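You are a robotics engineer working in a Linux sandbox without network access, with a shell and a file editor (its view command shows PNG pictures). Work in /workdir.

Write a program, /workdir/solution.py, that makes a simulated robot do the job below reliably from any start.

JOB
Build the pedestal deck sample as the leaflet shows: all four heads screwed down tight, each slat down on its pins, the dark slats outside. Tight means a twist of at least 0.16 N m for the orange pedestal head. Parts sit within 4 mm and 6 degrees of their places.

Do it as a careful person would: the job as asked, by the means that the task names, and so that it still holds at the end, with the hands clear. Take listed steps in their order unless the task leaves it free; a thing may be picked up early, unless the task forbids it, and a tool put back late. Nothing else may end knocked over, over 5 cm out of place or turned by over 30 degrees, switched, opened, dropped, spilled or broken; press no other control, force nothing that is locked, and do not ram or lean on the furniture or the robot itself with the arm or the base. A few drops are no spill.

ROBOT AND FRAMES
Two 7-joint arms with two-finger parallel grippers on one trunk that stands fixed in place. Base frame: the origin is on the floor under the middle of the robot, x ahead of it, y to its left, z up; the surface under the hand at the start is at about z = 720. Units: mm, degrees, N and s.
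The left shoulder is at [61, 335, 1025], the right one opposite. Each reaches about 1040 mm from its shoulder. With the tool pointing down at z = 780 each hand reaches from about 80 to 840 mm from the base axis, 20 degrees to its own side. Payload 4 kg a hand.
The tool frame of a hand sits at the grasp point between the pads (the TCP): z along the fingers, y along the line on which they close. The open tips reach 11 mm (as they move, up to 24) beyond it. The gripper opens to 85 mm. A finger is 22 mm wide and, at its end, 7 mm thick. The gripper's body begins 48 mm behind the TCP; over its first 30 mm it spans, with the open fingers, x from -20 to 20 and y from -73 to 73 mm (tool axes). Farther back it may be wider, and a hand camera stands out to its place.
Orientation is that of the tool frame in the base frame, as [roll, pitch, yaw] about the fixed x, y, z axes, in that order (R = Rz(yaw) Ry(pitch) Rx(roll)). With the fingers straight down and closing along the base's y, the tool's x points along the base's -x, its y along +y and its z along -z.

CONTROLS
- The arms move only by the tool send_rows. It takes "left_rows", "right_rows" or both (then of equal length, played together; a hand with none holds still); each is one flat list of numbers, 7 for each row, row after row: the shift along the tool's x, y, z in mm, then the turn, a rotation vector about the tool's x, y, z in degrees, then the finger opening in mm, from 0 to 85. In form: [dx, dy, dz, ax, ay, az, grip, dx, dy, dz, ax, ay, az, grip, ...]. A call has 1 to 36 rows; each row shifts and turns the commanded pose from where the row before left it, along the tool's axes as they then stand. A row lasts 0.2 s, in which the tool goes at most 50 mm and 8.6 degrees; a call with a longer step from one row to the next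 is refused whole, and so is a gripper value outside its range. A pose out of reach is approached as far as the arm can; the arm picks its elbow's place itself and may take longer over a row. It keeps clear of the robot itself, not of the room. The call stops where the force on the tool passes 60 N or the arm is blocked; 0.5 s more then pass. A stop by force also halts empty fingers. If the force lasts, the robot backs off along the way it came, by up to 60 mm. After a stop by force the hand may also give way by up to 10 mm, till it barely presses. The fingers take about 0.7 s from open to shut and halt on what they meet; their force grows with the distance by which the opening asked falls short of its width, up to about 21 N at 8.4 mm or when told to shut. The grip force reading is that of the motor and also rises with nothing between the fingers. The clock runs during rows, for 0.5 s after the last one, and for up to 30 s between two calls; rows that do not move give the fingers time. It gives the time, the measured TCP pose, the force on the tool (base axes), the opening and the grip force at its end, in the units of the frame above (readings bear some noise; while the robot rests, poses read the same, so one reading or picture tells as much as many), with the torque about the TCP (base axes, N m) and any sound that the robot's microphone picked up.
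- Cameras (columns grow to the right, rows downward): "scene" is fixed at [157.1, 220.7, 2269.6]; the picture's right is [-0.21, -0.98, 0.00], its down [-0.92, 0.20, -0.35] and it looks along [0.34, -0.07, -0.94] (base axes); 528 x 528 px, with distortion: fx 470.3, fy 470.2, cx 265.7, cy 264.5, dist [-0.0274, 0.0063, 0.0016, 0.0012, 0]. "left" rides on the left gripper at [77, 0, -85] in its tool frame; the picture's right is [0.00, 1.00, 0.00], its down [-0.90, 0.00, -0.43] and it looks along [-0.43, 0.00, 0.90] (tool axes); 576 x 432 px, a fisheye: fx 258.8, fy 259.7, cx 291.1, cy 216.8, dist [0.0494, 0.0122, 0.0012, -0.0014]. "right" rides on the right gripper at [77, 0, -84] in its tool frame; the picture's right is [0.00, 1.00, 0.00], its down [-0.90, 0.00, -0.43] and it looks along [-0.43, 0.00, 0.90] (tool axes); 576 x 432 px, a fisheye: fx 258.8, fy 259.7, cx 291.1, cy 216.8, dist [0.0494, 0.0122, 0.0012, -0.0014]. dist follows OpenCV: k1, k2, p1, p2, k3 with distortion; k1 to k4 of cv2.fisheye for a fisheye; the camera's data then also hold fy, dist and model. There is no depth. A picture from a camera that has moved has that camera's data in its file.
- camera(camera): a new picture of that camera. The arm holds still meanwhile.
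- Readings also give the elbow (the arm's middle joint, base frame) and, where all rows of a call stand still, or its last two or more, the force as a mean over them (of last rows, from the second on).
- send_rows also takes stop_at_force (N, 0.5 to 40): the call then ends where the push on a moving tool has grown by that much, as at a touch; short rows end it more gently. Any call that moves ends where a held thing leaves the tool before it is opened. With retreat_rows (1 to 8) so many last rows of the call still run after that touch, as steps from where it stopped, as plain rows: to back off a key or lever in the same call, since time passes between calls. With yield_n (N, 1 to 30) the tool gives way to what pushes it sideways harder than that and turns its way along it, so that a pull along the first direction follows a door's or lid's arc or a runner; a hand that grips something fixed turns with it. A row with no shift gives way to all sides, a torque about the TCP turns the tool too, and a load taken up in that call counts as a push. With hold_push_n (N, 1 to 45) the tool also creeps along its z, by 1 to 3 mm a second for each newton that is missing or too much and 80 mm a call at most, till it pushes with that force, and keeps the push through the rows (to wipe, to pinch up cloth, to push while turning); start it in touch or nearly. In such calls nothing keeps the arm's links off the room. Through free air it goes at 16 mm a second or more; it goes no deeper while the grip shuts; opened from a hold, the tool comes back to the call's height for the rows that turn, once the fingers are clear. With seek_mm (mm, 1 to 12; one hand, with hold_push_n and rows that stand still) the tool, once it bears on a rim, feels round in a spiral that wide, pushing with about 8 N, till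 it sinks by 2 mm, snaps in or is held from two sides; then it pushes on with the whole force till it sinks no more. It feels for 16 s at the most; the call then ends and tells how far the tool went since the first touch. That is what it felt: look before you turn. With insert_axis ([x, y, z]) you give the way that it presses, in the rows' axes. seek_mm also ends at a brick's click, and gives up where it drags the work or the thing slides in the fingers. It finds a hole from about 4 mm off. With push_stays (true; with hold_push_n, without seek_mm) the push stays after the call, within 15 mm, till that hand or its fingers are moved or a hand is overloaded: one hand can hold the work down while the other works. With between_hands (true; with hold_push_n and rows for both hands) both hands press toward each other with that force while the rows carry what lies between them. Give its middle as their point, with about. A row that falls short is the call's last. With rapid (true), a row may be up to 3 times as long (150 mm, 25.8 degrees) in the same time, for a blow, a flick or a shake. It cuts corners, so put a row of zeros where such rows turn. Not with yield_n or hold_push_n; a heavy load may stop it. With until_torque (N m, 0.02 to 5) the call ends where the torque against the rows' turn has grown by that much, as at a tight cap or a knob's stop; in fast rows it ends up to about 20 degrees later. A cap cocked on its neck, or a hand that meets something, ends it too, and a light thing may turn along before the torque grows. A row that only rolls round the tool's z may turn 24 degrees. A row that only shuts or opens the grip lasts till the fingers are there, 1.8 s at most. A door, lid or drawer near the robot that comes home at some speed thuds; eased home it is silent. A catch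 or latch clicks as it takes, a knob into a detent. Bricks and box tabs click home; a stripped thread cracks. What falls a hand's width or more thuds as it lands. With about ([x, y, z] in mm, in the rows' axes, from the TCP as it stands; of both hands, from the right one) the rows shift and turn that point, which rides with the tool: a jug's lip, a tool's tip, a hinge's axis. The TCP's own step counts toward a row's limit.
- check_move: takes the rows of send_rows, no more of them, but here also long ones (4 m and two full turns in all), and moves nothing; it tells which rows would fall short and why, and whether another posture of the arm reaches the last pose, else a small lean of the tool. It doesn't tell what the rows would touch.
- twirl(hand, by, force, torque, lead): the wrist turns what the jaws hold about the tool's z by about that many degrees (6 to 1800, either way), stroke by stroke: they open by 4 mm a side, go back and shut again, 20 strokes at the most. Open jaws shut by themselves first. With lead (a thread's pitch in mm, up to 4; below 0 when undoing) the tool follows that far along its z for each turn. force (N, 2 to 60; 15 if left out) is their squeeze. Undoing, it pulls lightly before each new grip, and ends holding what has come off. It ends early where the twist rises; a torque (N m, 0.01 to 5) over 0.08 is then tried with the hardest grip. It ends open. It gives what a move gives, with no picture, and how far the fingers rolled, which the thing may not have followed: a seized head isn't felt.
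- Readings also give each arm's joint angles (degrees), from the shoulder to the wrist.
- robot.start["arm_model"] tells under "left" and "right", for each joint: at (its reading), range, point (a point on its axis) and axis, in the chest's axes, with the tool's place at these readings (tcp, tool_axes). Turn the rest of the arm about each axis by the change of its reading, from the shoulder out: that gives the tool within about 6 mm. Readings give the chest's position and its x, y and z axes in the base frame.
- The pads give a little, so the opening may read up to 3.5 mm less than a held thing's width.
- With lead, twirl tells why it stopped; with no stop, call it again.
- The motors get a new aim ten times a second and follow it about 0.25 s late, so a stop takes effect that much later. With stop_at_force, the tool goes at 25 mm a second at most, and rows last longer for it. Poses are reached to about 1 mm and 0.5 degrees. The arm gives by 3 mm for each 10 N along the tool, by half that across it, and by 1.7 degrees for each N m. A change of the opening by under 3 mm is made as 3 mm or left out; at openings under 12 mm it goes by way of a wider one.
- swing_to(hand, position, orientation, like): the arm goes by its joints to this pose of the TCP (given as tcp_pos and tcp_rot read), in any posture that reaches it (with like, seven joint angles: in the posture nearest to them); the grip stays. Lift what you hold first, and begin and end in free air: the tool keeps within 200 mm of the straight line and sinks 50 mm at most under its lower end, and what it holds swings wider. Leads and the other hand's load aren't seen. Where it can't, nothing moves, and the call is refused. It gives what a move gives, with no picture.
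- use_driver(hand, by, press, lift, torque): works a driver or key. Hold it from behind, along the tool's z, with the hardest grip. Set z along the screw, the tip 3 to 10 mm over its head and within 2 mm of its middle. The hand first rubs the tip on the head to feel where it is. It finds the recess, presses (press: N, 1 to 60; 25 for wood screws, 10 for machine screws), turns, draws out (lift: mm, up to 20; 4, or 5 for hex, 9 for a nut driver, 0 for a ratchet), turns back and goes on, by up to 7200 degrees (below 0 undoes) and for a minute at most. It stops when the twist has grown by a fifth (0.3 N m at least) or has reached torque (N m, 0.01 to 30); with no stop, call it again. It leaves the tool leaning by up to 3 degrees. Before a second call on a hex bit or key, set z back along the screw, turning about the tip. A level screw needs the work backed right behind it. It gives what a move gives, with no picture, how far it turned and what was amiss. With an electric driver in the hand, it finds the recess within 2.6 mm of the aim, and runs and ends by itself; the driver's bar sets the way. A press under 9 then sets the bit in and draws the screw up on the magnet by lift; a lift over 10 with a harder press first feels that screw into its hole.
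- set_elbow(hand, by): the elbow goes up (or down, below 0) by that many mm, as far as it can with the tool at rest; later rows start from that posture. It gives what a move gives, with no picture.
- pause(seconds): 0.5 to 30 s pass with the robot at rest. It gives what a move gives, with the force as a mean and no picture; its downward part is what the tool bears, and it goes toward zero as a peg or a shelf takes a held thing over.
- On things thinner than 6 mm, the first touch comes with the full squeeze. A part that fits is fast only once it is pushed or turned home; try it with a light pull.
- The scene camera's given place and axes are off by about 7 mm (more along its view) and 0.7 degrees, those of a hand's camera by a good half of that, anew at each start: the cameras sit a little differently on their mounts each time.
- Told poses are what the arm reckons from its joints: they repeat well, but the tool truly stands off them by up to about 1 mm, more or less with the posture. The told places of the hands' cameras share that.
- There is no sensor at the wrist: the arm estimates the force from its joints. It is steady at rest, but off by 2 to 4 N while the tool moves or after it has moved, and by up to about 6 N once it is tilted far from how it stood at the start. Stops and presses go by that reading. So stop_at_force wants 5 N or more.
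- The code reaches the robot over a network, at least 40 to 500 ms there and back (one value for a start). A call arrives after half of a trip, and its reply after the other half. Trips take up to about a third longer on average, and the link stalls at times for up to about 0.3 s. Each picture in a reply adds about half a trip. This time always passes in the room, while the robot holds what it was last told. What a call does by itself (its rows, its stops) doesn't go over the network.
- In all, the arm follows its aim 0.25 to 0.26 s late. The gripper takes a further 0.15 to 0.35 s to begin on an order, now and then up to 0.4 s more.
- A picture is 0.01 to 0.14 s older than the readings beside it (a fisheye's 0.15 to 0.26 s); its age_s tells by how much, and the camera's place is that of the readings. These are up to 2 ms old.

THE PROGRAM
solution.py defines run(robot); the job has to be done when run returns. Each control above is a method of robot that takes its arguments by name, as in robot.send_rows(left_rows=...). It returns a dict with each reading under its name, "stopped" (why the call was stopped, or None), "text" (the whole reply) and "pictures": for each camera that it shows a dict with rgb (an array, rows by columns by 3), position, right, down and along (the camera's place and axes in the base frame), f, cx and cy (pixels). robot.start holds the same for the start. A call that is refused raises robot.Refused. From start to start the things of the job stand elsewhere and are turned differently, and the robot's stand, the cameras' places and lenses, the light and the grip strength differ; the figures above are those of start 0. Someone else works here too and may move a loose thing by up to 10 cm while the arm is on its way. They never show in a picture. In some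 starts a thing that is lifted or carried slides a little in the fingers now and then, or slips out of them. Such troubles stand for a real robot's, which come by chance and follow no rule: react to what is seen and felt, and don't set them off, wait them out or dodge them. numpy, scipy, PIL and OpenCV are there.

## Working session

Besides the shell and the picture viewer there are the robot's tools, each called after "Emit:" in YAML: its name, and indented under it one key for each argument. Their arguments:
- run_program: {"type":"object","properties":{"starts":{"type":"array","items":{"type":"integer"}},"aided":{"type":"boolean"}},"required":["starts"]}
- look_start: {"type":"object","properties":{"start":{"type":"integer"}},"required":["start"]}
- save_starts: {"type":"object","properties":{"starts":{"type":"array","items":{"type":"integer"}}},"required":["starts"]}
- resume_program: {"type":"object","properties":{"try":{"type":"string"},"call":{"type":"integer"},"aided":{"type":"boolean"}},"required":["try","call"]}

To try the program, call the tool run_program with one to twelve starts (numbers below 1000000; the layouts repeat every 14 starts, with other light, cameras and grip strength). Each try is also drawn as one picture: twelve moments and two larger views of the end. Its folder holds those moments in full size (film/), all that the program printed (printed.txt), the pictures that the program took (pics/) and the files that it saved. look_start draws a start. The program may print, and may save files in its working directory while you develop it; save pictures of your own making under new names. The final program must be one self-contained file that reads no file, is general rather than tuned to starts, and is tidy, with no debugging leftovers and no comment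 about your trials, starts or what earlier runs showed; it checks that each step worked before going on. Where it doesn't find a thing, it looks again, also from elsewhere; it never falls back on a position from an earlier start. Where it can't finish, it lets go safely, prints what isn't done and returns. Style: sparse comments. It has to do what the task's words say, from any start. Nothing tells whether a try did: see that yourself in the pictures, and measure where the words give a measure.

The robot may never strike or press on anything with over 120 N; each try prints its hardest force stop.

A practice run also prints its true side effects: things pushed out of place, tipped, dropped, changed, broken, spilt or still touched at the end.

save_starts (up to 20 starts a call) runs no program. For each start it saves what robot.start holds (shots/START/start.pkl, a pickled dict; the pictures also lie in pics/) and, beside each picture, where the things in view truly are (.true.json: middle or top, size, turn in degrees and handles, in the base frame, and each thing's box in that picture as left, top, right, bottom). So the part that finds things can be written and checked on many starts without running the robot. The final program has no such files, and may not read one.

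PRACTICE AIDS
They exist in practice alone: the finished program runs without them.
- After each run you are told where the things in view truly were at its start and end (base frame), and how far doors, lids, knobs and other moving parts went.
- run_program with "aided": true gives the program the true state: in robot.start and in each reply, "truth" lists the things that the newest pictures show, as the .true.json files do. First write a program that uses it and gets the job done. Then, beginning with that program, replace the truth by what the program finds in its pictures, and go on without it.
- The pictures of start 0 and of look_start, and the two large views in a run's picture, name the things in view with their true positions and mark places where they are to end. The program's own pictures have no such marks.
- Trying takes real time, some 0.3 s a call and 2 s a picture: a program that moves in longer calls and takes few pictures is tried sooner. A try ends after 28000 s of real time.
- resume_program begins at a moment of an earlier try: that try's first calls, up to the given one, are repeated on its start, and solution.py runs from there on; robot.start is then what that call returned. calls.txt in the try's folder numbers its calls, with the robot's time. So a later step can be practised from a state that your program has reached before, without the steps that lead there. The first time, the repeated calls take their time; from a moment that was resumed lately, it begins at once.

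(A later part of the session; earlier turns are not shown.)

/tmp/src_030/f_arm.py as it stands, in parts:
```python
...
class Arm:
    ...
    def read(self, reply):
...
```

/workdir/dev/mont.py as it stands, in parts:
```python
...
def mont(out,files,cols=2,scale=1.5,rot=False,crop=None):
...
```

```bash
cd /workdir; cut -c1-170 runs/030_start126/calls.txt | sed -n 1,5p; cut -c1-150 runs/030_start126/calls.txt | sed -n 330,400p; ls runs/030_start126/pics | sed -n 100,278p | tr '\n' ' '; cat dev/fp.py; cat dev/mont.py
```

```text
1 2.6 s send_rows
2 2.9 s camera
3 6.5 s send_rows
4 6.9 s camera
5 10.6 s send_rows
330 880.4 s send_rows
331 880.7 s camera
332 885.0 s send_rows
333 885.3 s camera
334 887.8 s send_rows
335 889.7 s send_rows
336 894.2 s send_rows
337 894.5 s camera
338 896.4 s send_rows
339 900.7 s send_rows
340 902.3 s send_rows
341 904.0 s send_rows
342 904.3 s camera
343 908.4 s send_rows
344 911.6 s send_rows
345 912.0 s camera
346 916.1 s send_rows
347 916.4 s camera
348 918.9 s send_rows
349 920.8 s send_rows
350 924.5 s send_rows
351 924.8 s camera
352 927.6 s send_rows
353 929.2 s send_rows
354 930.9 s send_rows
355 932.5 s send_rows
356 936.7 s send_rows
357 940.9 s send_rows
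358 941.2 s camera
359 945.5 s send_rows
360 945.8 s camera
361 948.3 s send_rows
362 950.2 s send_rows
363 953.8 s send_rows
364 954.1 s camera
365 956.0 s send_rows
366 960.3 s send_rows
367 961.9 s send_rows
368 963.5 s send_rows
369 963.9 s camera
370 966.4 s send_rows
371 966.7 s camera
372 970.9 s send_rows
373 971.2 s camera
374 973.1 s send_rows
375 974.9 s send_rows
376 978.4 s send_rows
377 978.7 s camera
378 980.6 s send_rows
379 984.1 s send_rows
380 985.7 s send_rows
381 987.3 s send_rows
382 988.8 s send_rows
383 989.2 s camera
384 993.0 s send_rows
385 993.4 s camera
386 997.6 s send_rows
387 998.0 s camera
388 1000.0 s send_rows
389 1001.8 s send_rows
390 1004.7 s send_rows
391 1005.0 s camera
392 1006.9 s send_rows
393 1009.5 s send_rows
394 1010.8 s send_rows
395 1011.1 s camera
396 1012.6 s send_rows
397 1016.0 s send_rows
398 1017.6 s send_rows
399 1019.3 s send_rows
400 1020.7 s send_rows
342_right.png 346_right.json 346_right.png 353_left.json 353_left.png 355_left.json 355_left.png 359_left.json 359_left.png 365_left.json 365_left.png 368_right.json 368_right.png 370_right.json 370_right.png 374_right.json 374_right.png 382_left.json 382_left.png 384_left.json 384_left.png 388_left.json 388_left.png 393_left.json 393_left.png 396_right.json 396_right.png 398_right.json 398_right.png 402_right.json 402_right.png 410_left.json 410_left.png 412_left.json 412_left.png 416_left.json 416_left.png 421_left.json 421_left.png 423_left.json 423_left.png 425_left.json 425_left.png 430_left.json 430_left.png 436_left.json 436_left.png 438_left.json 438_left.png 440_left.json 440_left.png 444_left.json 444_left.png 448_left.json 448_left.png 454_left.json 454_left.png 461_left.json 461_left.png 463_left.json 463_left.png 465_left.json 465_left.png 469_left.json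 469_left.png 471_left.json 471_left.png 478_left.json 478_left.png 484_left.json 484_left.png 486_left.json 486_left.png 488_left.json 488_left.png 495_left.json 495_left.png 497_left.json 497_left.png 499_left.json 499_left.png 505_left.json 505_left.png 508_left.json 508_left.png 510_left.json 510_left.png 518_left.json 518_left.png 520_left.json 520_left.png 522_left.json 522_left.png 529_left.json 529_left.png 531_left.json 531_left.png 533_left.json 533_left.png 539_left.json 539_left.png 541_left.json 541_left.png 543_left.json 543_left.png 552_left.json 552_left.png 554_left.json 554_left.png 556_left.json 556_left.png 562_left.json 562_left.png 565_left.json 565_left.png 567_left.json 567_left.png 573_left.json 573_left.png 575_left.json 575_left.png 577_left.json 577_left.png 584_left.json 584_left.png 586_left.json 586_left.png 588_left.json 588_left.png 594_left.json 594_left.png 596_left.json 596_left.png 598_left.json 598_left.png 602_left.json 602_left.png 604_left.json 604_left.png 610_left.json 610_left.png 612_left.json 612_left.png 614_left.json 614_left.png 619_left.json 619_left.png 625_left.json 625_left.png 627_left.json 627_left.png 631_left.json 631_left.png 640_left.json 640_left.png 642_left.json 642_left.png 644_left.json 644_left.png 648_left.json 648_left.png 658_left.json 658_left.png 660_left.json 660_left.png 662_left.json 662_left.png 666_left.json 666_left.png 675_left.json 675_left.png 677_left.json 677_left.png 679_left.json 679_left.png 683_left.json 683_left.png 692_left.json 692_left.png # views of a final-build run from its pics/ (needs save_starts for that start)
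exec(open('dev/h.py').read())
from PIL import Image
def final_run(run):
    st=pickle.load(open('shots/%s/start.pkl'%run.split('start')[1],'rb')); cams={a:Camera(st['pictures'][a],P(st,a)) for a in ('left','right')}; told={a:c.mount for a,c in cams.items()}
    def view(n,gap=85):
        f=glob.glob(f'runs/{run}/pics/{n:03d}_*t.png')[0]; a=f.split('_')[-1][:-4]; p=json.load(open(f[:-3]+'json')); p['rgb']=np.array(Image.open(f).convert('RGB'))
        return View(p,cams[a],camera_pose(p)@inv(told[a]),gap)
    ns=[n for n in sorted(int(f.split('/')[-1][:3]) for f in glob.glob(f'runs/{run}/pics/*t.png')) if n]
    V=[view(n) for n in ns[:12]]; left,right=V[:6],V[6:]; paver=find_paver(left[:1],731)
    calibrate(left[:4],[paver],[(9,9,9,.01,.01,2)]); calibrate(right,[copy.copy(paver)],[(.1,.1,.1,.01,.01,.02)]); learn_plywood(paver,left); learn_plywood(paver,right)
    job=Job.__new__(Job); job.paver=paver; job.board=find_board(V,paver); job.loose=[]; job.placed={}; job.strays=[]
    for k in COUNTS: job.take_stock(V,k)
    return job,view
import sys,pickle
from PIL import Image
def load(f):
    return Image.fromarray(pickle.load(open(f,'rb'))['rgb']) if f.endswith('.pkl') else Image.open(f).convert('RGB')
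def mont(out,files,cols=2,scale=1.5,rot=False,crop=None):
    ims=[load(f) if isinstance(f,str) else Image.fromarray(f) for f in files]
    if crop: ims=[i.crop(crop) for i in ims]
    if rot: ims=[i.rotate(180) for i in ims]
    ims=[i.resize((int(i.width*scale),int(i.height*scale)),Image.LANCZOS) for i in ims]
    w=max(i.width for i in ims);h=max(i.height for i in ims)
    m=Image.new('RGB',(w*min(cols,len(ims)),h*((len(ims)+cols-1)//cols)))
    for k,i in enumerate(ims): m.paste(i,(k%cols*w,k//cols*h))
    m.save(out)
```

```bash
cd /workdir; ls runs/030_start126/pics/*.png | sed 's/.*\///' | tr '\n' ' '; echo; grep -n camera runs/030_start126/calls.txt | wc -l; tail -3 runs/030_start126/calls.txt; python3 - <<'E'
exec(open('dev/mont.py').read())
import glob
fs=sorted(glob.glob('runs/030_start126/pics/*.png'))
print(len(fs))
E
```

```text
000_left.png 000_right.png 000_scene.png 002_left.png 005_left.png 007_left.png 010_left.png 012_left.png 015_left.png 019_right.png 021_right.png 024_right.png 026_right.png 029_right.png 031_right.png 036_left.png 038_left.png 044_left.png 050_left.png 105_left.png 109_right.png 111_right.png 116_right.png 124_left.png 126_left.png 130_left.png 136_left.png 181_left.png 184_right.png 186_right.png 191_right.png 198_left.png 200_left.png 205_left.png 210_left.png 253_left.png 256_right.png 258_right.png 262_right.png 270_left.png 272_left.png 276_left.png 281_left.png 323_left.png 325_left.png 327_left.png 331_left.png 336_left.png 340_right.png 342_right.png 346_right.png 353_left.png 355_left.png 359_left.png 365_left.png 368_right.png 370_right.png 374_right.png 382_left.png 384_left.png 388_left.png 393_left.png 396_right.png 398_right.png 402_right.png 410_left.png 412_left.png 416_left.png 421_left.png 423_left.png 425_left.png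 430_left.png 436_left.png 438_left.png 440_left.png 444_left.png 448_left.png 454_left.png 461_left.png 463_left.png 465_left.png 469_left.png 471_left.png 478_left.png 484_left.png 486_left.png 488_left.png 495_left.png 497_left.png 499_left.png 505_left.png 508_left.png 510_left.png 518_left.png 520_left.png 522_left.png 529_left.png 531_left.png 533_left.png 539_left.png 541_left.png 543_left.png 552_left.png 554_left.png 556_left.png 562_left.png 565_left.png 567_left.png 573_left.png 575_left.png 577_left.png 584_left.png 586_left.png 588_left.png 594_left.png 596_left.png 598_left.png 602_left.png 604_left.png 610_left.png 612_left.png 614_left.png 619_left.png 625_left.png 627_left.png 631_left.png 640_left.png 642_left.png 644_left.png 648_left.png 658_left.png 660_left.png 662_left.png 666_left.png 675_left.png 677_left.png 679_left.png 683_left.png 692_left.png 
136
630 1732.7 s camera
631 1736.3 s send_rows
632 1737.5 s send_rows
139
```

View /workdir/runs/030_start126/film.png

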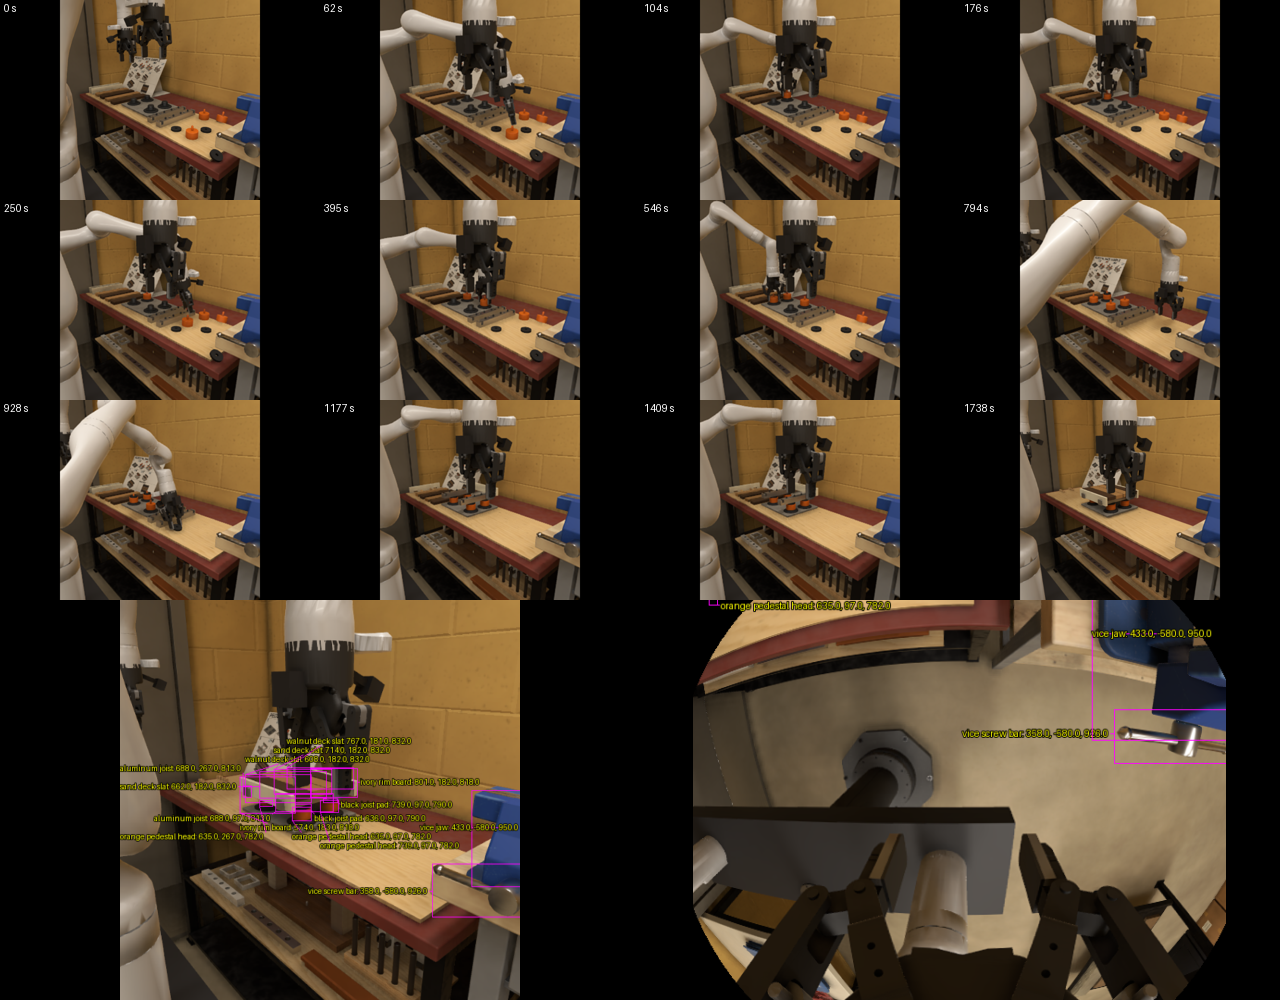

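```bash
cd /workdir; python3 - <<'E'
exec(open('dev/mont.py').read())
p='runs/030_start126/pics/%03d_left.png'
mont('/tmp/m1.png',[p%n for n in (461,463,465,469,471,478,484,486,488,495,497,499)],cols=3,scale=1.0)
mont('/tmp/m2.png',[p%n for n in (505,508,510,518,520,522,584,594,598,602,604,610)],cols=3,scale=1.0)
E
```

```text
(no output)
```

View /tmp/m1.png

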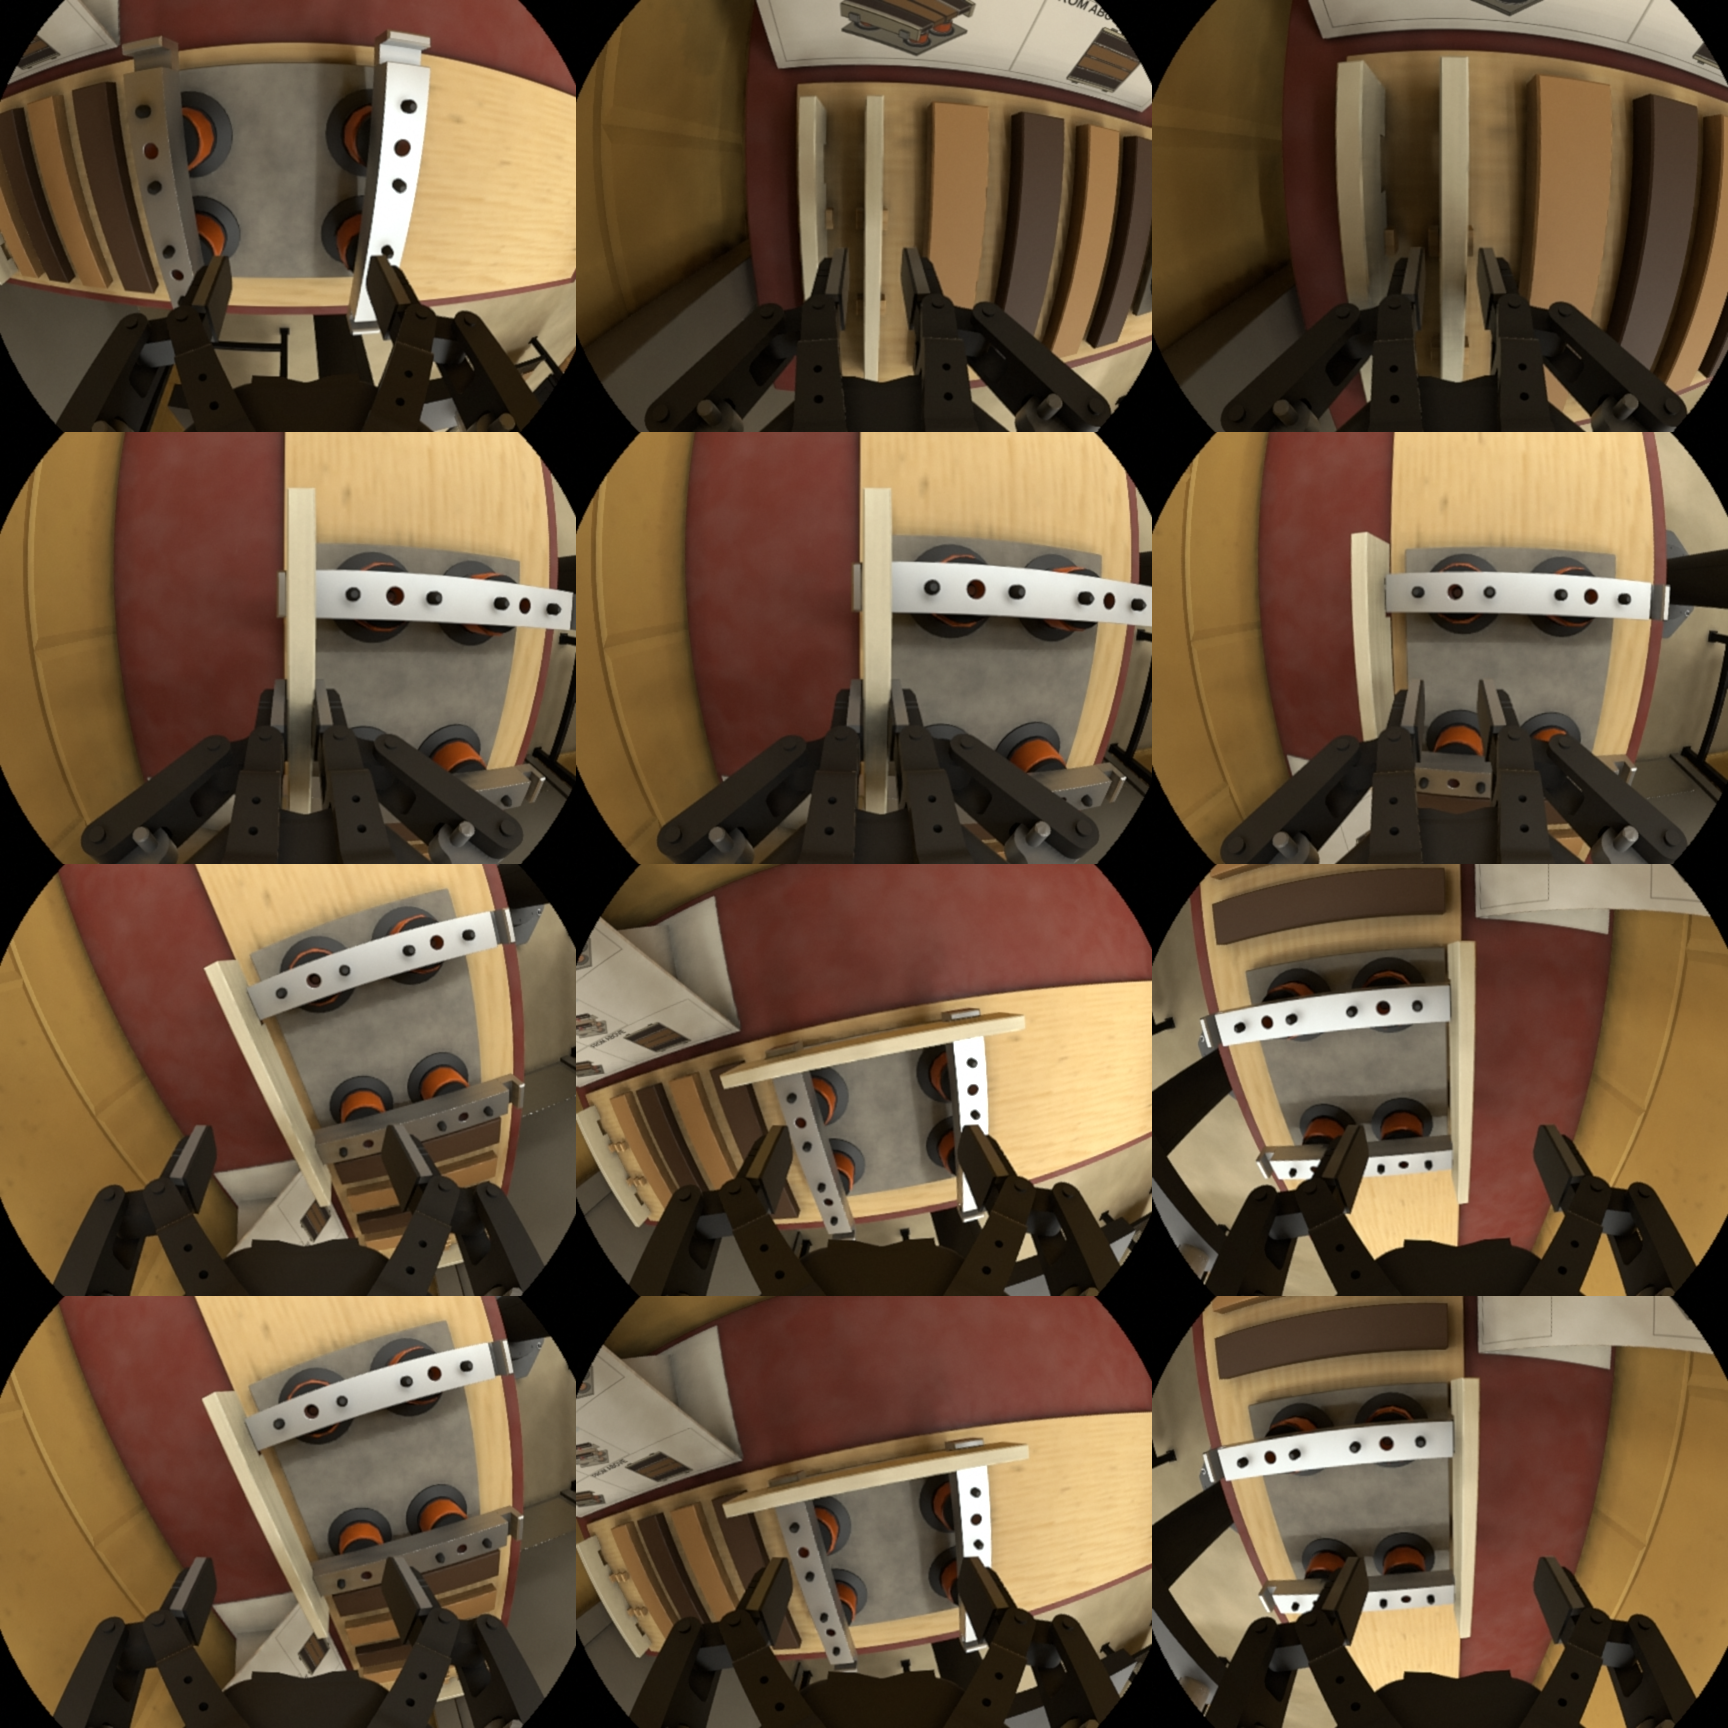

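View /tmp/m2.png

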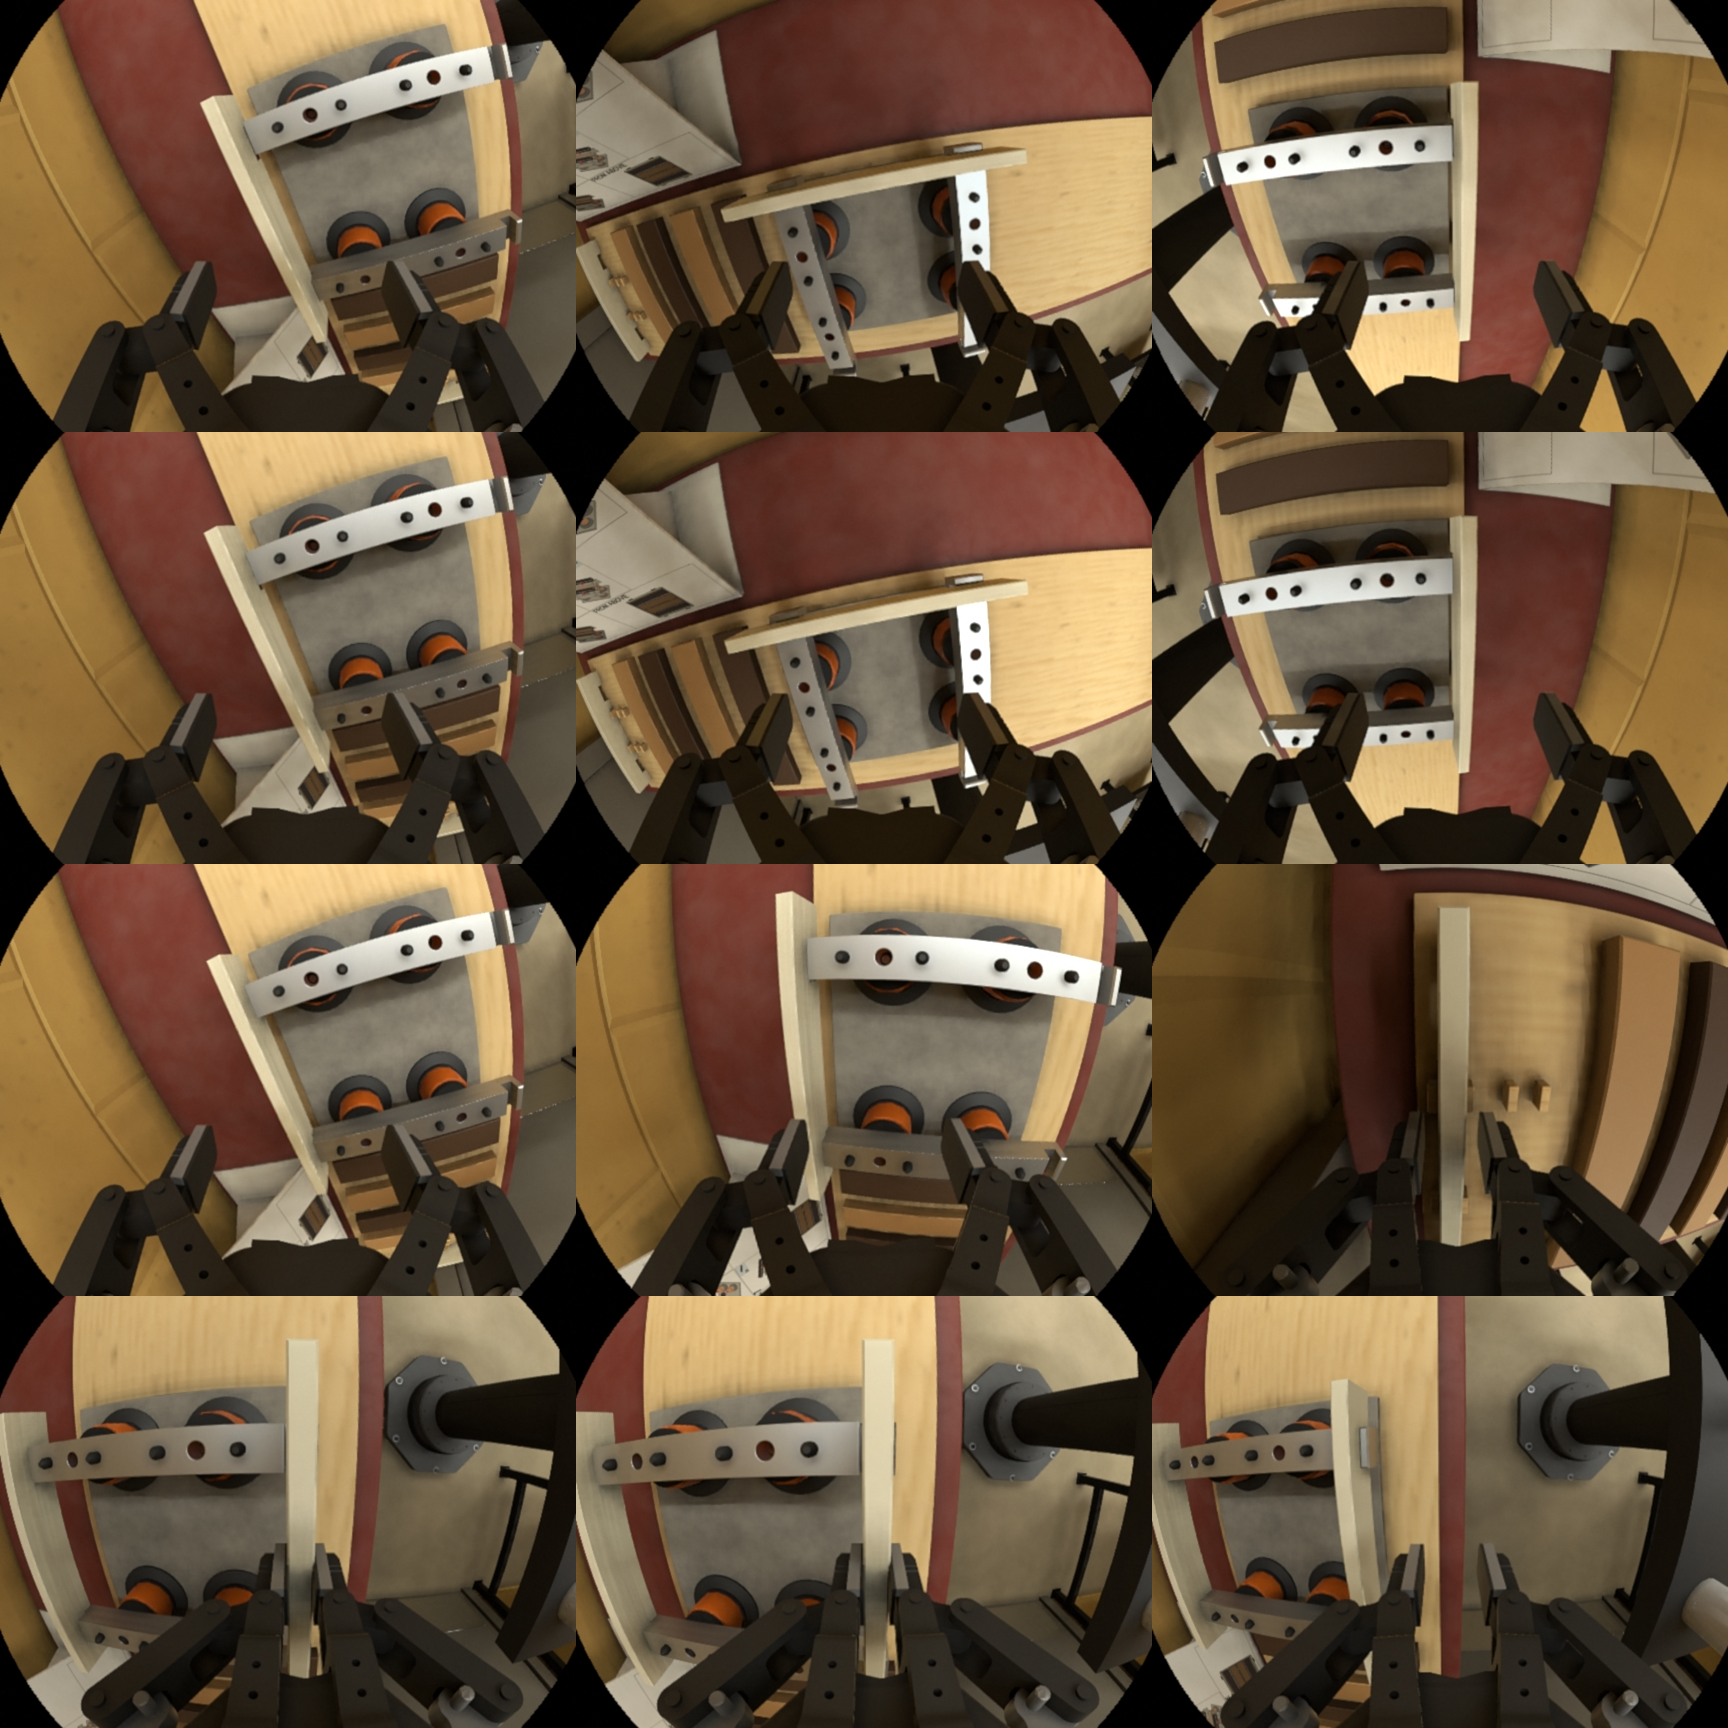

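Emit:
save_starts:
  starts: [126,130]

```text
shots/126: start.pkl, pics/000_scene.true.json, pics/000_right.true.json, pics/000_left.true.json
shots/130: start.pkl, pics/000_scene.true.json, pics/000_right.true.json, pics/000_left.true.json
```

```bash
cd /workdir; cat dev/h.py; sed -n 860,1130p solution.py
```

```text
import sys,pickle,json,glob,time
sys.path.insert(0,'dev')
for f in sorted(glob.glob('src/[a-y]_*.py')): exec(compile(open(f).read(),f,'exec'))
from mont import mont
np.set_printoptions(precision=2,suppress=True,linewidth=200)
NAMES={'black':'pad','orang':'head','alumi':'joist','ivory':'rim','sand ':'sand','walnu':'walnut','pedes':'paver'}
def truth(s):
    seen={}
    for c in ('scene','left','right'):
        for t in json.load(open(f'shots/{s%14}/pics/000_{c}.true.json'))['things']: seen[tuple(t['centre'])]=t
    out=[]
    for t in seen.values():
        k=NAMES[t['name'][:5]]
        if k=='paver': continue
        th=Thing(k,shift(*t['centre'])@turn(z=t['yaw']+90*(k=='joist'))@shift(z=-t['size'][2]/2)); th.tilt=t['tilt']; out.append(th)
    return out
def old(n,run):
    c=pickle.load(open(f'runs/{run}/{n}.pkl','rb')); c['tool']=np.eye(4); c['tool'][:3,:3]=c['R']; c['tool'][:3,3]=c['p']; return c
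def draw(view,things,sc=2,others=(),mask=False):
    im=np.clip((view.image+1.5*view.image.mean(2,keepdims=True))/2.5,0,255).astype(np.uint8)
    if mask: im[view.free==0,2]=120
    im=cv2.resize(im,None,fx=sc,fy=sc,interpolation=cv2.INTER_CUBIC)
    for t in things:
        o=Outline(t,view,others,2.5)
        for p,m,s in zip(o.pixels(o.points),o.misses(),o.strength): cv2.circle(im,tuple(np.round((p+.5)*sc-.5).astype(int).tolist()),1 if sc>1.5 else 0,(0,255,0) if abs(m)<1.3 and s>6 else (0,120,255),-1)
    return im
def records(run):
    f=open(glob.glob(f'runs/{run}/rec.pkl')[-1],'rb'); out=[]
    while True:
        try: out.append(pickle.load(f))
        except Exception: return out
def P(o,a):
    T=shift(*o[a+'_tcp_pos']); T[:3,:3]=Rotation.from_euler('xyz',o[a+'_tcp_rot'],degrees=True).as_matrix(); return T
def all_views(run):
    rec=records(run); last=rec[0][2]; cams={a:Camera(last['pictures'][a],P(last,a)) for a in ('left','right')}; V={'left':[],'right':[]}
    for i,(n,k,o) in enumerate(rec):
        if 'left_tcp_pos' in o: last=o
        if n=='camera' and k['camera'] in cams:
            a=k['camera']; v=View(o['pictures'][a],cams[a],P(last,a),last[a+'_finger_gap']); v.n=i; v.truth=o.get('truth'); v.gap=last[a+'_finger_gap']; V[a].append(v)
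    return V['left'],V['right']
def survey_views(s,run=None):
    if s<14 and not run:
        Q=[[old(side+str(i),'006_start%d'%s) for i in range(6)] for side in 'LR']; cams=[Camera(p[0],p[0]['tool']) for p in Q]
        L,Rv=[[View(p,c,p['tool'],85) for p in ps] for ps,c in zip(Q,cams)]
    else: L,Rv=all_views(run or '009_start%d'%s)
    paver=Thing('paver',shift(688+50*(s%14==1),183,731))
    calibrate(L[:4],[paver],[(9,9,9,.01,.01,2)]); calibrate(Rv[:6],[paver],[(.1,.1,.1,.01,.01,.02)]); learn_plywood(paver,L[:6]); learn_plywood(paver,Rv[:6])
    return paver,L,Rv
ALL=(0,1,4,12,13,15,17,19,20,23,24,25,26)

class Case: pass
@functools.lru_cache(None)
def _cases(run): return pickle.load(open(glob.glob(f'runs/{run}/cases.pkl')[-1],'rb'))
def case(run,n):
    d=_cases(run)[n]; c=Case(); c.__dict__.update(d); cam=Camera.__new__(Camera); cam.__dict__.update(d['cam']); c.run=run; c.n=n
    c.view=View(d['pic'],cam,d['pose'],d['gap']); c.part=d['part'] and Thing(*d['part']); c.others=[Thing(*o) for o in d['others']]; return c
def cases(runs,who=None,kind=None):
    for p in sorted(glob.glob(f'runs/{runs}/cases.pkl')):
        run=p.split('/')[1]
        for n,d in _cases(run).items():
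            if (not who or d['who'] in who) and (not kind or d['part'] and d['part'][0] in kind): yield case(run,n)
def terr(c,t=None):
    t=t or c.part; m=apply(t.pose,(t.solid.low+t.solid.high)/2); same=[x for x in c.truth if NAMES.get(x['name'][:5])==t.kind]
    if not same: return None
    x=min(same,key=lambda x:np.linalg.norm(x['centre']-m)); return np.r_[m-x['centre'],0 if t.kind in DISCS else wrap(heading(t.pose)-x['yaw']-90*(t.kind=='joist'),180),lean(t.pose),x['tilt']].round(1)


def pick_out(tried, count, least):
    found = []
    for merit, part in sorted(tried, key=lambda result: -result[0]):
        if merit > least and len(found) < count and not overlaps(part, found):
            found.append(part)
    return found


def seek(kind, count, views, others, low, high):
    """Up to count upright parts of a kind, besides the known things, between two corners of the table."""
    terrain, tried = Terrain(others), []
    for part in ranked_guesses(kind, views, low, high, [terrain.table + BOARD[2]], False):
        sure = [other for merit, other in tried if merit > SURE]
        if len(sure) >= count or len(tried) >= count + 8:
            break
        if not overlaps(part, others + sure) and terrain.bears(part) and plausible(part, views, others, low, high):
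            merit = refine(part, views, others + sure, terrain)
            tried.append((merit * plausible(part, views, others, low, high), part))
    return pick_out(tried, count, SEEN)


def seek_fallen(kind, count, views, others, low, high, seats):
    """The same for parts that may have fallen: into one of the seats, onto other things, onto any side."""
    for twin in others:
        if twin.kind == kind:
            views = [view.without(apply(twin.pose, twin.solid.skin(3.)), 3) for view in views]
    terrain, tried = Terrain(others), []

    def fits():
        for seat in seats:
            part, starts = Thing(kind, seat), [seat @ shift(z=z) for z in (0, 5, 11)]
            yield best_fit(part, best_views(part, views), others, starts, (2, 2, 3, 3, 3, 1)), part
        levels = terrain.table + np.array([0, 11, 25, 41, 59, 77, 103, 123])
        parts = (part for part in ranked_guesses(kind, views, low, high, levels, True)
                 if not overlaps(part, others) and terrain.bears(part) and plausible(part, views, others, low, high))
        for part in itertools.islice(parts, count + 14):
            yield refine(part, views, others, terrain), part
        for pose in guesses_by_edges(kind, views, others, low, high) if kind not in DISCS else ():
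            part = Thing(kind, pose)
            yield best_fit(part, best_views(part, views), others, [pose], (4, 4, 4, 8, 2, 2)), part
        for merit, part in sorted(tried, key=lambda result: -result[0])[:count + 2]:
            if .15 < merit < SURE:
                part = copy.copy(part)
                yield polish(part, merit, views, others), part

    for merit, part in fits():
        tell_sides(part, views, known=False)
        tried.append((merit * plausible(part, views, others, low, high), part))
        if len(pick_out(tried, count, .85)) == count:
            break
    found = pick_out(tried, count, .5)
    for part in found:
        tell_top(part, best_views(part, views), others)
        roll = wrap(np.degrees(np.arctan2(*part.pose[2, 1:3])), 180)
        if kind == 'rim' and abs(roll) < 7:
            part.pose = about(part.middle, turn(*-roll * part.pose[:3, 0])) @ part.pose
    return found


# ---------------------------------------------------------------- arms

WRIST = 309.5
REACH = 725.
OPEN = 85.


class Arm:
    """Keeps the measured pose, and the commanded one (aim) from which the rows go on."""

    def __init__(self, robot, name):
        self.robot, self.name = robot, name
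        model = robot.start['arm_model'][name]
        self.shoulder = np.add(robot.start['chest position'], [*model['point'][0][:2], model['point'][1][2]])
        self.roll_sign = -np.sign(np.dot(model['axis'][6], model['tool_axes'][2]))
        self.rest = shift(*self.shoulder) @ shift(240, 40 * np.sign(self.shoulder[1]), -10) @ DOWN
        self.grip, self.load, self.hold, self.width = OPEN, None, None, 0.
        self.failed_picks, self.posture, self.tangled = [], None, False
        self.read(robot.start)
        self.aim = self.pose
        self.camera = Camera(robot.start['pictures'][name], self.pose)
        self.first_view = View(robot.start['pictures'][name], self.camera, self.pose, self.gap)

    def read(self, reply):
        self.pose = shift(*reply[self.name + '_tcp_pos'])
        self.pose[:3, :3] = Rotation.from_euler('xyz', reply[self.name + '_tcp_rot'], degrees=True).as_matrix()
        self.gap, self.twist = reply[self.name + '_finger_gap'], reply[self.name + '_torque'][2]
        self.joints = list(reply[self.name + '_joint angles'])
        self.roll = self.roll_sign * self.joints[6]
        if self.load:
            self.load.pose = self.pose @ self.hold
        return reply['stopped']

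    def send(self, poses, **options):
        """Plays one row for each pose. Gives the reason if they were stopped."""
        for first in range(0, len(poses), 36):
            way = [self.aim, *poses[first:first + 36]]
            steps = [inv(a) @ b for a, b in zip(way, way[1:])]
            rows = [round(float(v), 5) for T in steps for v in (*T[:3, 3], *rotvec(T), self.grip)]
            stopped = self.read(self.robot.send_rows(**{self.name + '_rows': rows}, **options))
            self.aim = self.pose if stopped or not self.is_at(way[-1]) else way[-1]
            if self.load and (self.gap < self.width - 6 or 'left the tool' in (stopped or '')):
                part, self.load = self.load, None
                raise Slipped(part)
            if stopped:
                return stopped
        return None

    def is_at(self, pose):
        return apart(self.pose, pose) < 7 and np.linalg.norm(rotvec(inv(self.pose) @ pose)) < 4

    def stretch(self, poses):
        """From the shoulder to the wrist."""
        return poses[..., :3, 3] - WRIST * poses[..., :3, 2] - self.shoulder

    def bearing(self, point):
        return np.degrees(np.arctan2(point[1] - self.shoulder[1], point[0] - self.shoulder[0]))

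    def coordinates(self, pose, roll=0.):
        """Position, lean and twist; of the equal twists, the one that the wrist takes near this roll."""
        tilt = swing(-pose[:3, 2])
        near = self.bearing(self.shoulder + self.stretch(pose)) + roll
        return np.r_[pose[:3, 3], tilt, near + wrap(heading(turn(*-tilt) @ pose) - near)]

    def route(self, goals, step=45.):
        poses, a = [], self.coordinates(self.aim, self.roll)
        for goal in goals:
            way = self.coordinates(goal) - a
            if abs(wrap(way[6])) < 15:
                way[6] = wrap(way[6])
            n = int(max(np.linalg.norm(way[:3]) / step, (np.linalg.norm(way[3:6]) + abs(way[6])) / 8.4)) + 1
            poses += [shift(*c[:3]) @ turn(*c[3:6]) @ turn(z=c[6]) @ DOWN for c in np.linspace(a, a + way, n + 1)[1:]]
            a = a + way
        return poses

    def strain(self, poses, slack=0.):
        """How awkward each of these poses is; infinite where the arm cannot take it."""
        stretch = self.stretch(poses)
        length = np.maximum(np.linalg.norm(stretch, axis=1), np.linalg.norm(stretch + 16 * UP, axis=1))
        ahead, aside, along = np.einsum('ni,nij->jn', unit(stretch), poses[:, :3, :3])
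        roll, tilt = np.degrees([np.abs(np.arctan2(aside, ahead)), np.arccos(np.clip(-poses[:, 2, 2], -1, 1))])
        able = (length < REACH + slack) & (length > 330) & (along > -.4) & (along < .9)
        able &= (roll < 125 + slack) & (tilt < 56 + slack)
        return np.where(able, (roll / 150) ** 2 + (tilt / 25) ** 2 + np.maximum(0, length - 705) / 40, np.inf)

    def drawn_in(self, pose):
        """The pose, moved level toward the shoulder until it is in reach."""
        stretch = self.stretch(pose)
        level = stretch * [1, 1, 0]
        excess = np.linalg.norm(level) - np.sqrt(max((REACH + 2) ** 2 - stretch[2] ** 2, 0))
        return shift(*-unit(level) * max(excess, 0)) @ pose

    def leaned(self, pose, pivot):
        """The pose, leaned about the pivot toward the shoulder until it is in reach."""
        axis = unit(np.cross(self.stretch(pose), UP))
        for angle in range(36):
            result = about(pivot, turn(*axis * angle)) @ pose
            if np.linalg.norm(self.stretch(result)) < REACH - 8:
                break
        return self.drawn_in(result)

    def vantage(self, point, roll, height, tilt=0., aside=-25.):
        """A pose from which the camera has a good view of the point."""
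        twist = self.bearing(point) + roll
        return self.leaned(shift(*point) @ turn(z=twist) @ shift(aside, 0, height) @ DOWN @ turn(y=tilt), point)

    def move(self, *goals):
        poses = self.route(goals, 30. if self.load else 45.)
        stopped = self.send(poses + poses[-1:])
        if not stopped and not self.is_at(goals[-1]) and apart(self.pose, goals[-1]) < 20:
            stopped = self.feel(goals[-1]) and 'a touch'
        if stopped or not self.is_at(goals[-1]):
            self.tangled = True
            if stopped:
                raise Hopeless(f'the {self.name} arm was stopped ({stopped})')
            raise Trouble(f'the {self.name} arm fell short')
        self.take_up_drift(.25)

    def untangle(self):
        """Lifts the hand and goes by the joints to the usual posture at rest."""
        self.tangled = False
        self.send(self.route([self.drawn_in(shift(z=max(self.rest[2, 3] - self.pose[2, 3], 0)) @ self.pose)], 25))
        angles = Rotation.from_matrix(self.rest[:3, :3]).as_euler('xyz', degrees=True)
        self.read(self.robot.swing_to(hand=self.name, position=self.rest[:3, 3].tolist(),
                                      orientation=angles.tolist(), like=self.posture))
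        self.aim = self.pose

    def take_up_drift(self, share):
        miss = inv(self.aim) @ self.pose
        self.aim = self.aim @ nudge(np.r_[miss[:3, 3], rotvec(miss)] * share)

    def feel(self, *goals, force=8., step=4.):
        """Moves gently. Tells whether a touch stopped the hand."""
        poses = self.route(goals, step)
        return bool(self.send(poses + poses[-1:], stop_at_force=force))

        if opening != self.grip:
            self.grip = opening
            self.send([self.aim] * 2)

    def grasp(self, part, grip):
        """Shuts the fingers, which centres the part between them. Tells whether they hold it."""
        self.set_grip(0)
        if not -5 < self.gap - grip.width < 3:
            return False
        pads = shift(z=tip(grip.width) - 8)
        miss = inv(self.pose @ pads) @ part.pose @ grip.pose @ pads
        slide = shift(miss[0, 3], 0, miss[2, 3]) @ turn(y=rotvec(miss)[1])
        self.load, self.hold, self.width = part, pads @ slide @ inv(grip.pose @ pads), self.gap
        return True

    def look(self):
        return View(self.robot.camera(camera=self.name)['pictures'][self.name], self.camera, self.pose, self.gap)



# ---------------------------------------------------------------- choosing grips

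# A grip: the tool's pose in the part's frame, the part's width there, the opening, and how far it may sit higher.
Grip = collections.namedtuple('Grip', 'pose width opening spare cost')
# One way to have a grip: how the part is turned for it, and how far the hand is raised to be clear.
Choice = collections.namedtuple('Choice', 'cost grip twist rise', defaults=(np.inf, None, None, 0.))
Relay = collections.namedtuple('Relay', 'cost arm part way spot', defaults=(np.inf, None, None, None, None))
# From how far over its seat a part may be let go, and from how far over it the seat guides it.
DROP = dict(head=3., pad=6., joist=6., rim=4., sand=14., walnut=14.)
ENTRY = dict(head=9., pad=21., joist=13., rim=15., sand=10., walnut=10.)
TILTS = np.arange(-30, 53, 7.5)
AS_IT_IS = np.eye(4)[None], 0.


def jaws(width, place, tilts, depth, spare, cost=0., aside=0.):
    """Grips with the finger tips so deep beyond a place on the part, opened wide or narrowly."""
    tools = [place @ DOWN @ turn(y=tilt) @ shift(aside, 0, depth - tip(width)) for tilt in tilts]
    return [Grip(tool, width, width + play, spare, cost + more) for tool in tools for play, more in ((16, 0), (7, .8))]


@functools.lru_cache(None)
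def grips(kind):
    """Grips from above. Rims and slats are held off their middle, so that the camera sees one end."""
    if kind == 'head':
        return jaws(53, shift(z=16), TILTS, 10, 8)
    if kind == 'pad':
        return [grip for x in (-5, 0, 5) for grip in jaws(48, shift(z=4), TILTS, 4.5, 5, abs(x) / 25, x)]
    if kind == 'joist':
        return [grip for x in (-14, 0, 14) for grip in jaws(30, shift(x, 0, 16), TILTS[1:-1], 10, 12, abs(x) / 8)]
    if kind == 'rim':
        return [grip for x in (30, 0) for grip in jaws(12, shift(x, 0, 36), TILTS[1:-2], 11, 10, (30 - x) / 20)]
    deep = [grip for x in (30, 0, -30) for grip in jaws(48, shift(x, 0, 12), TILTS[1:-1], 9, 9, (30 - x) / 20)]
    return deep + jaws(48, shift(28, 0, 16), [0], 3.5, 1, .5)


@functools.lru_cache(None)
def odd_grips(kind):
    """Grips that only serve to get a fallen part up again."""
    width, height = SECTIONS[kind]
    if kind in DISCS:
        return jaws(width, shift(z=height / 2), range(60, 330, 10), 10, 8)
    found = []
    for roll, x in grid((0, 90, 180, 270), (-52, 0, 52) if kind == 'joist' else (-55, -30, 0, 30, 55)):
        across, along = (height, width) if roll % 180 else (width, height)
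        depth = min(along - 2, 22) / 2
        place = shift(x, 0, height / 2) @ turn(x=roll) @ shift(z=along / 2 - depth)
        if roll or abs(x) > 30:
            found += jaws(across, place, (-20, 0, 20, 40), depth, depth + 1, abs(x) / 50 + .3 * (x < 0))
    return found


def grips_as_it_lies(part):
    """Grips from straight above on a part that offers no pair of faces."""
```

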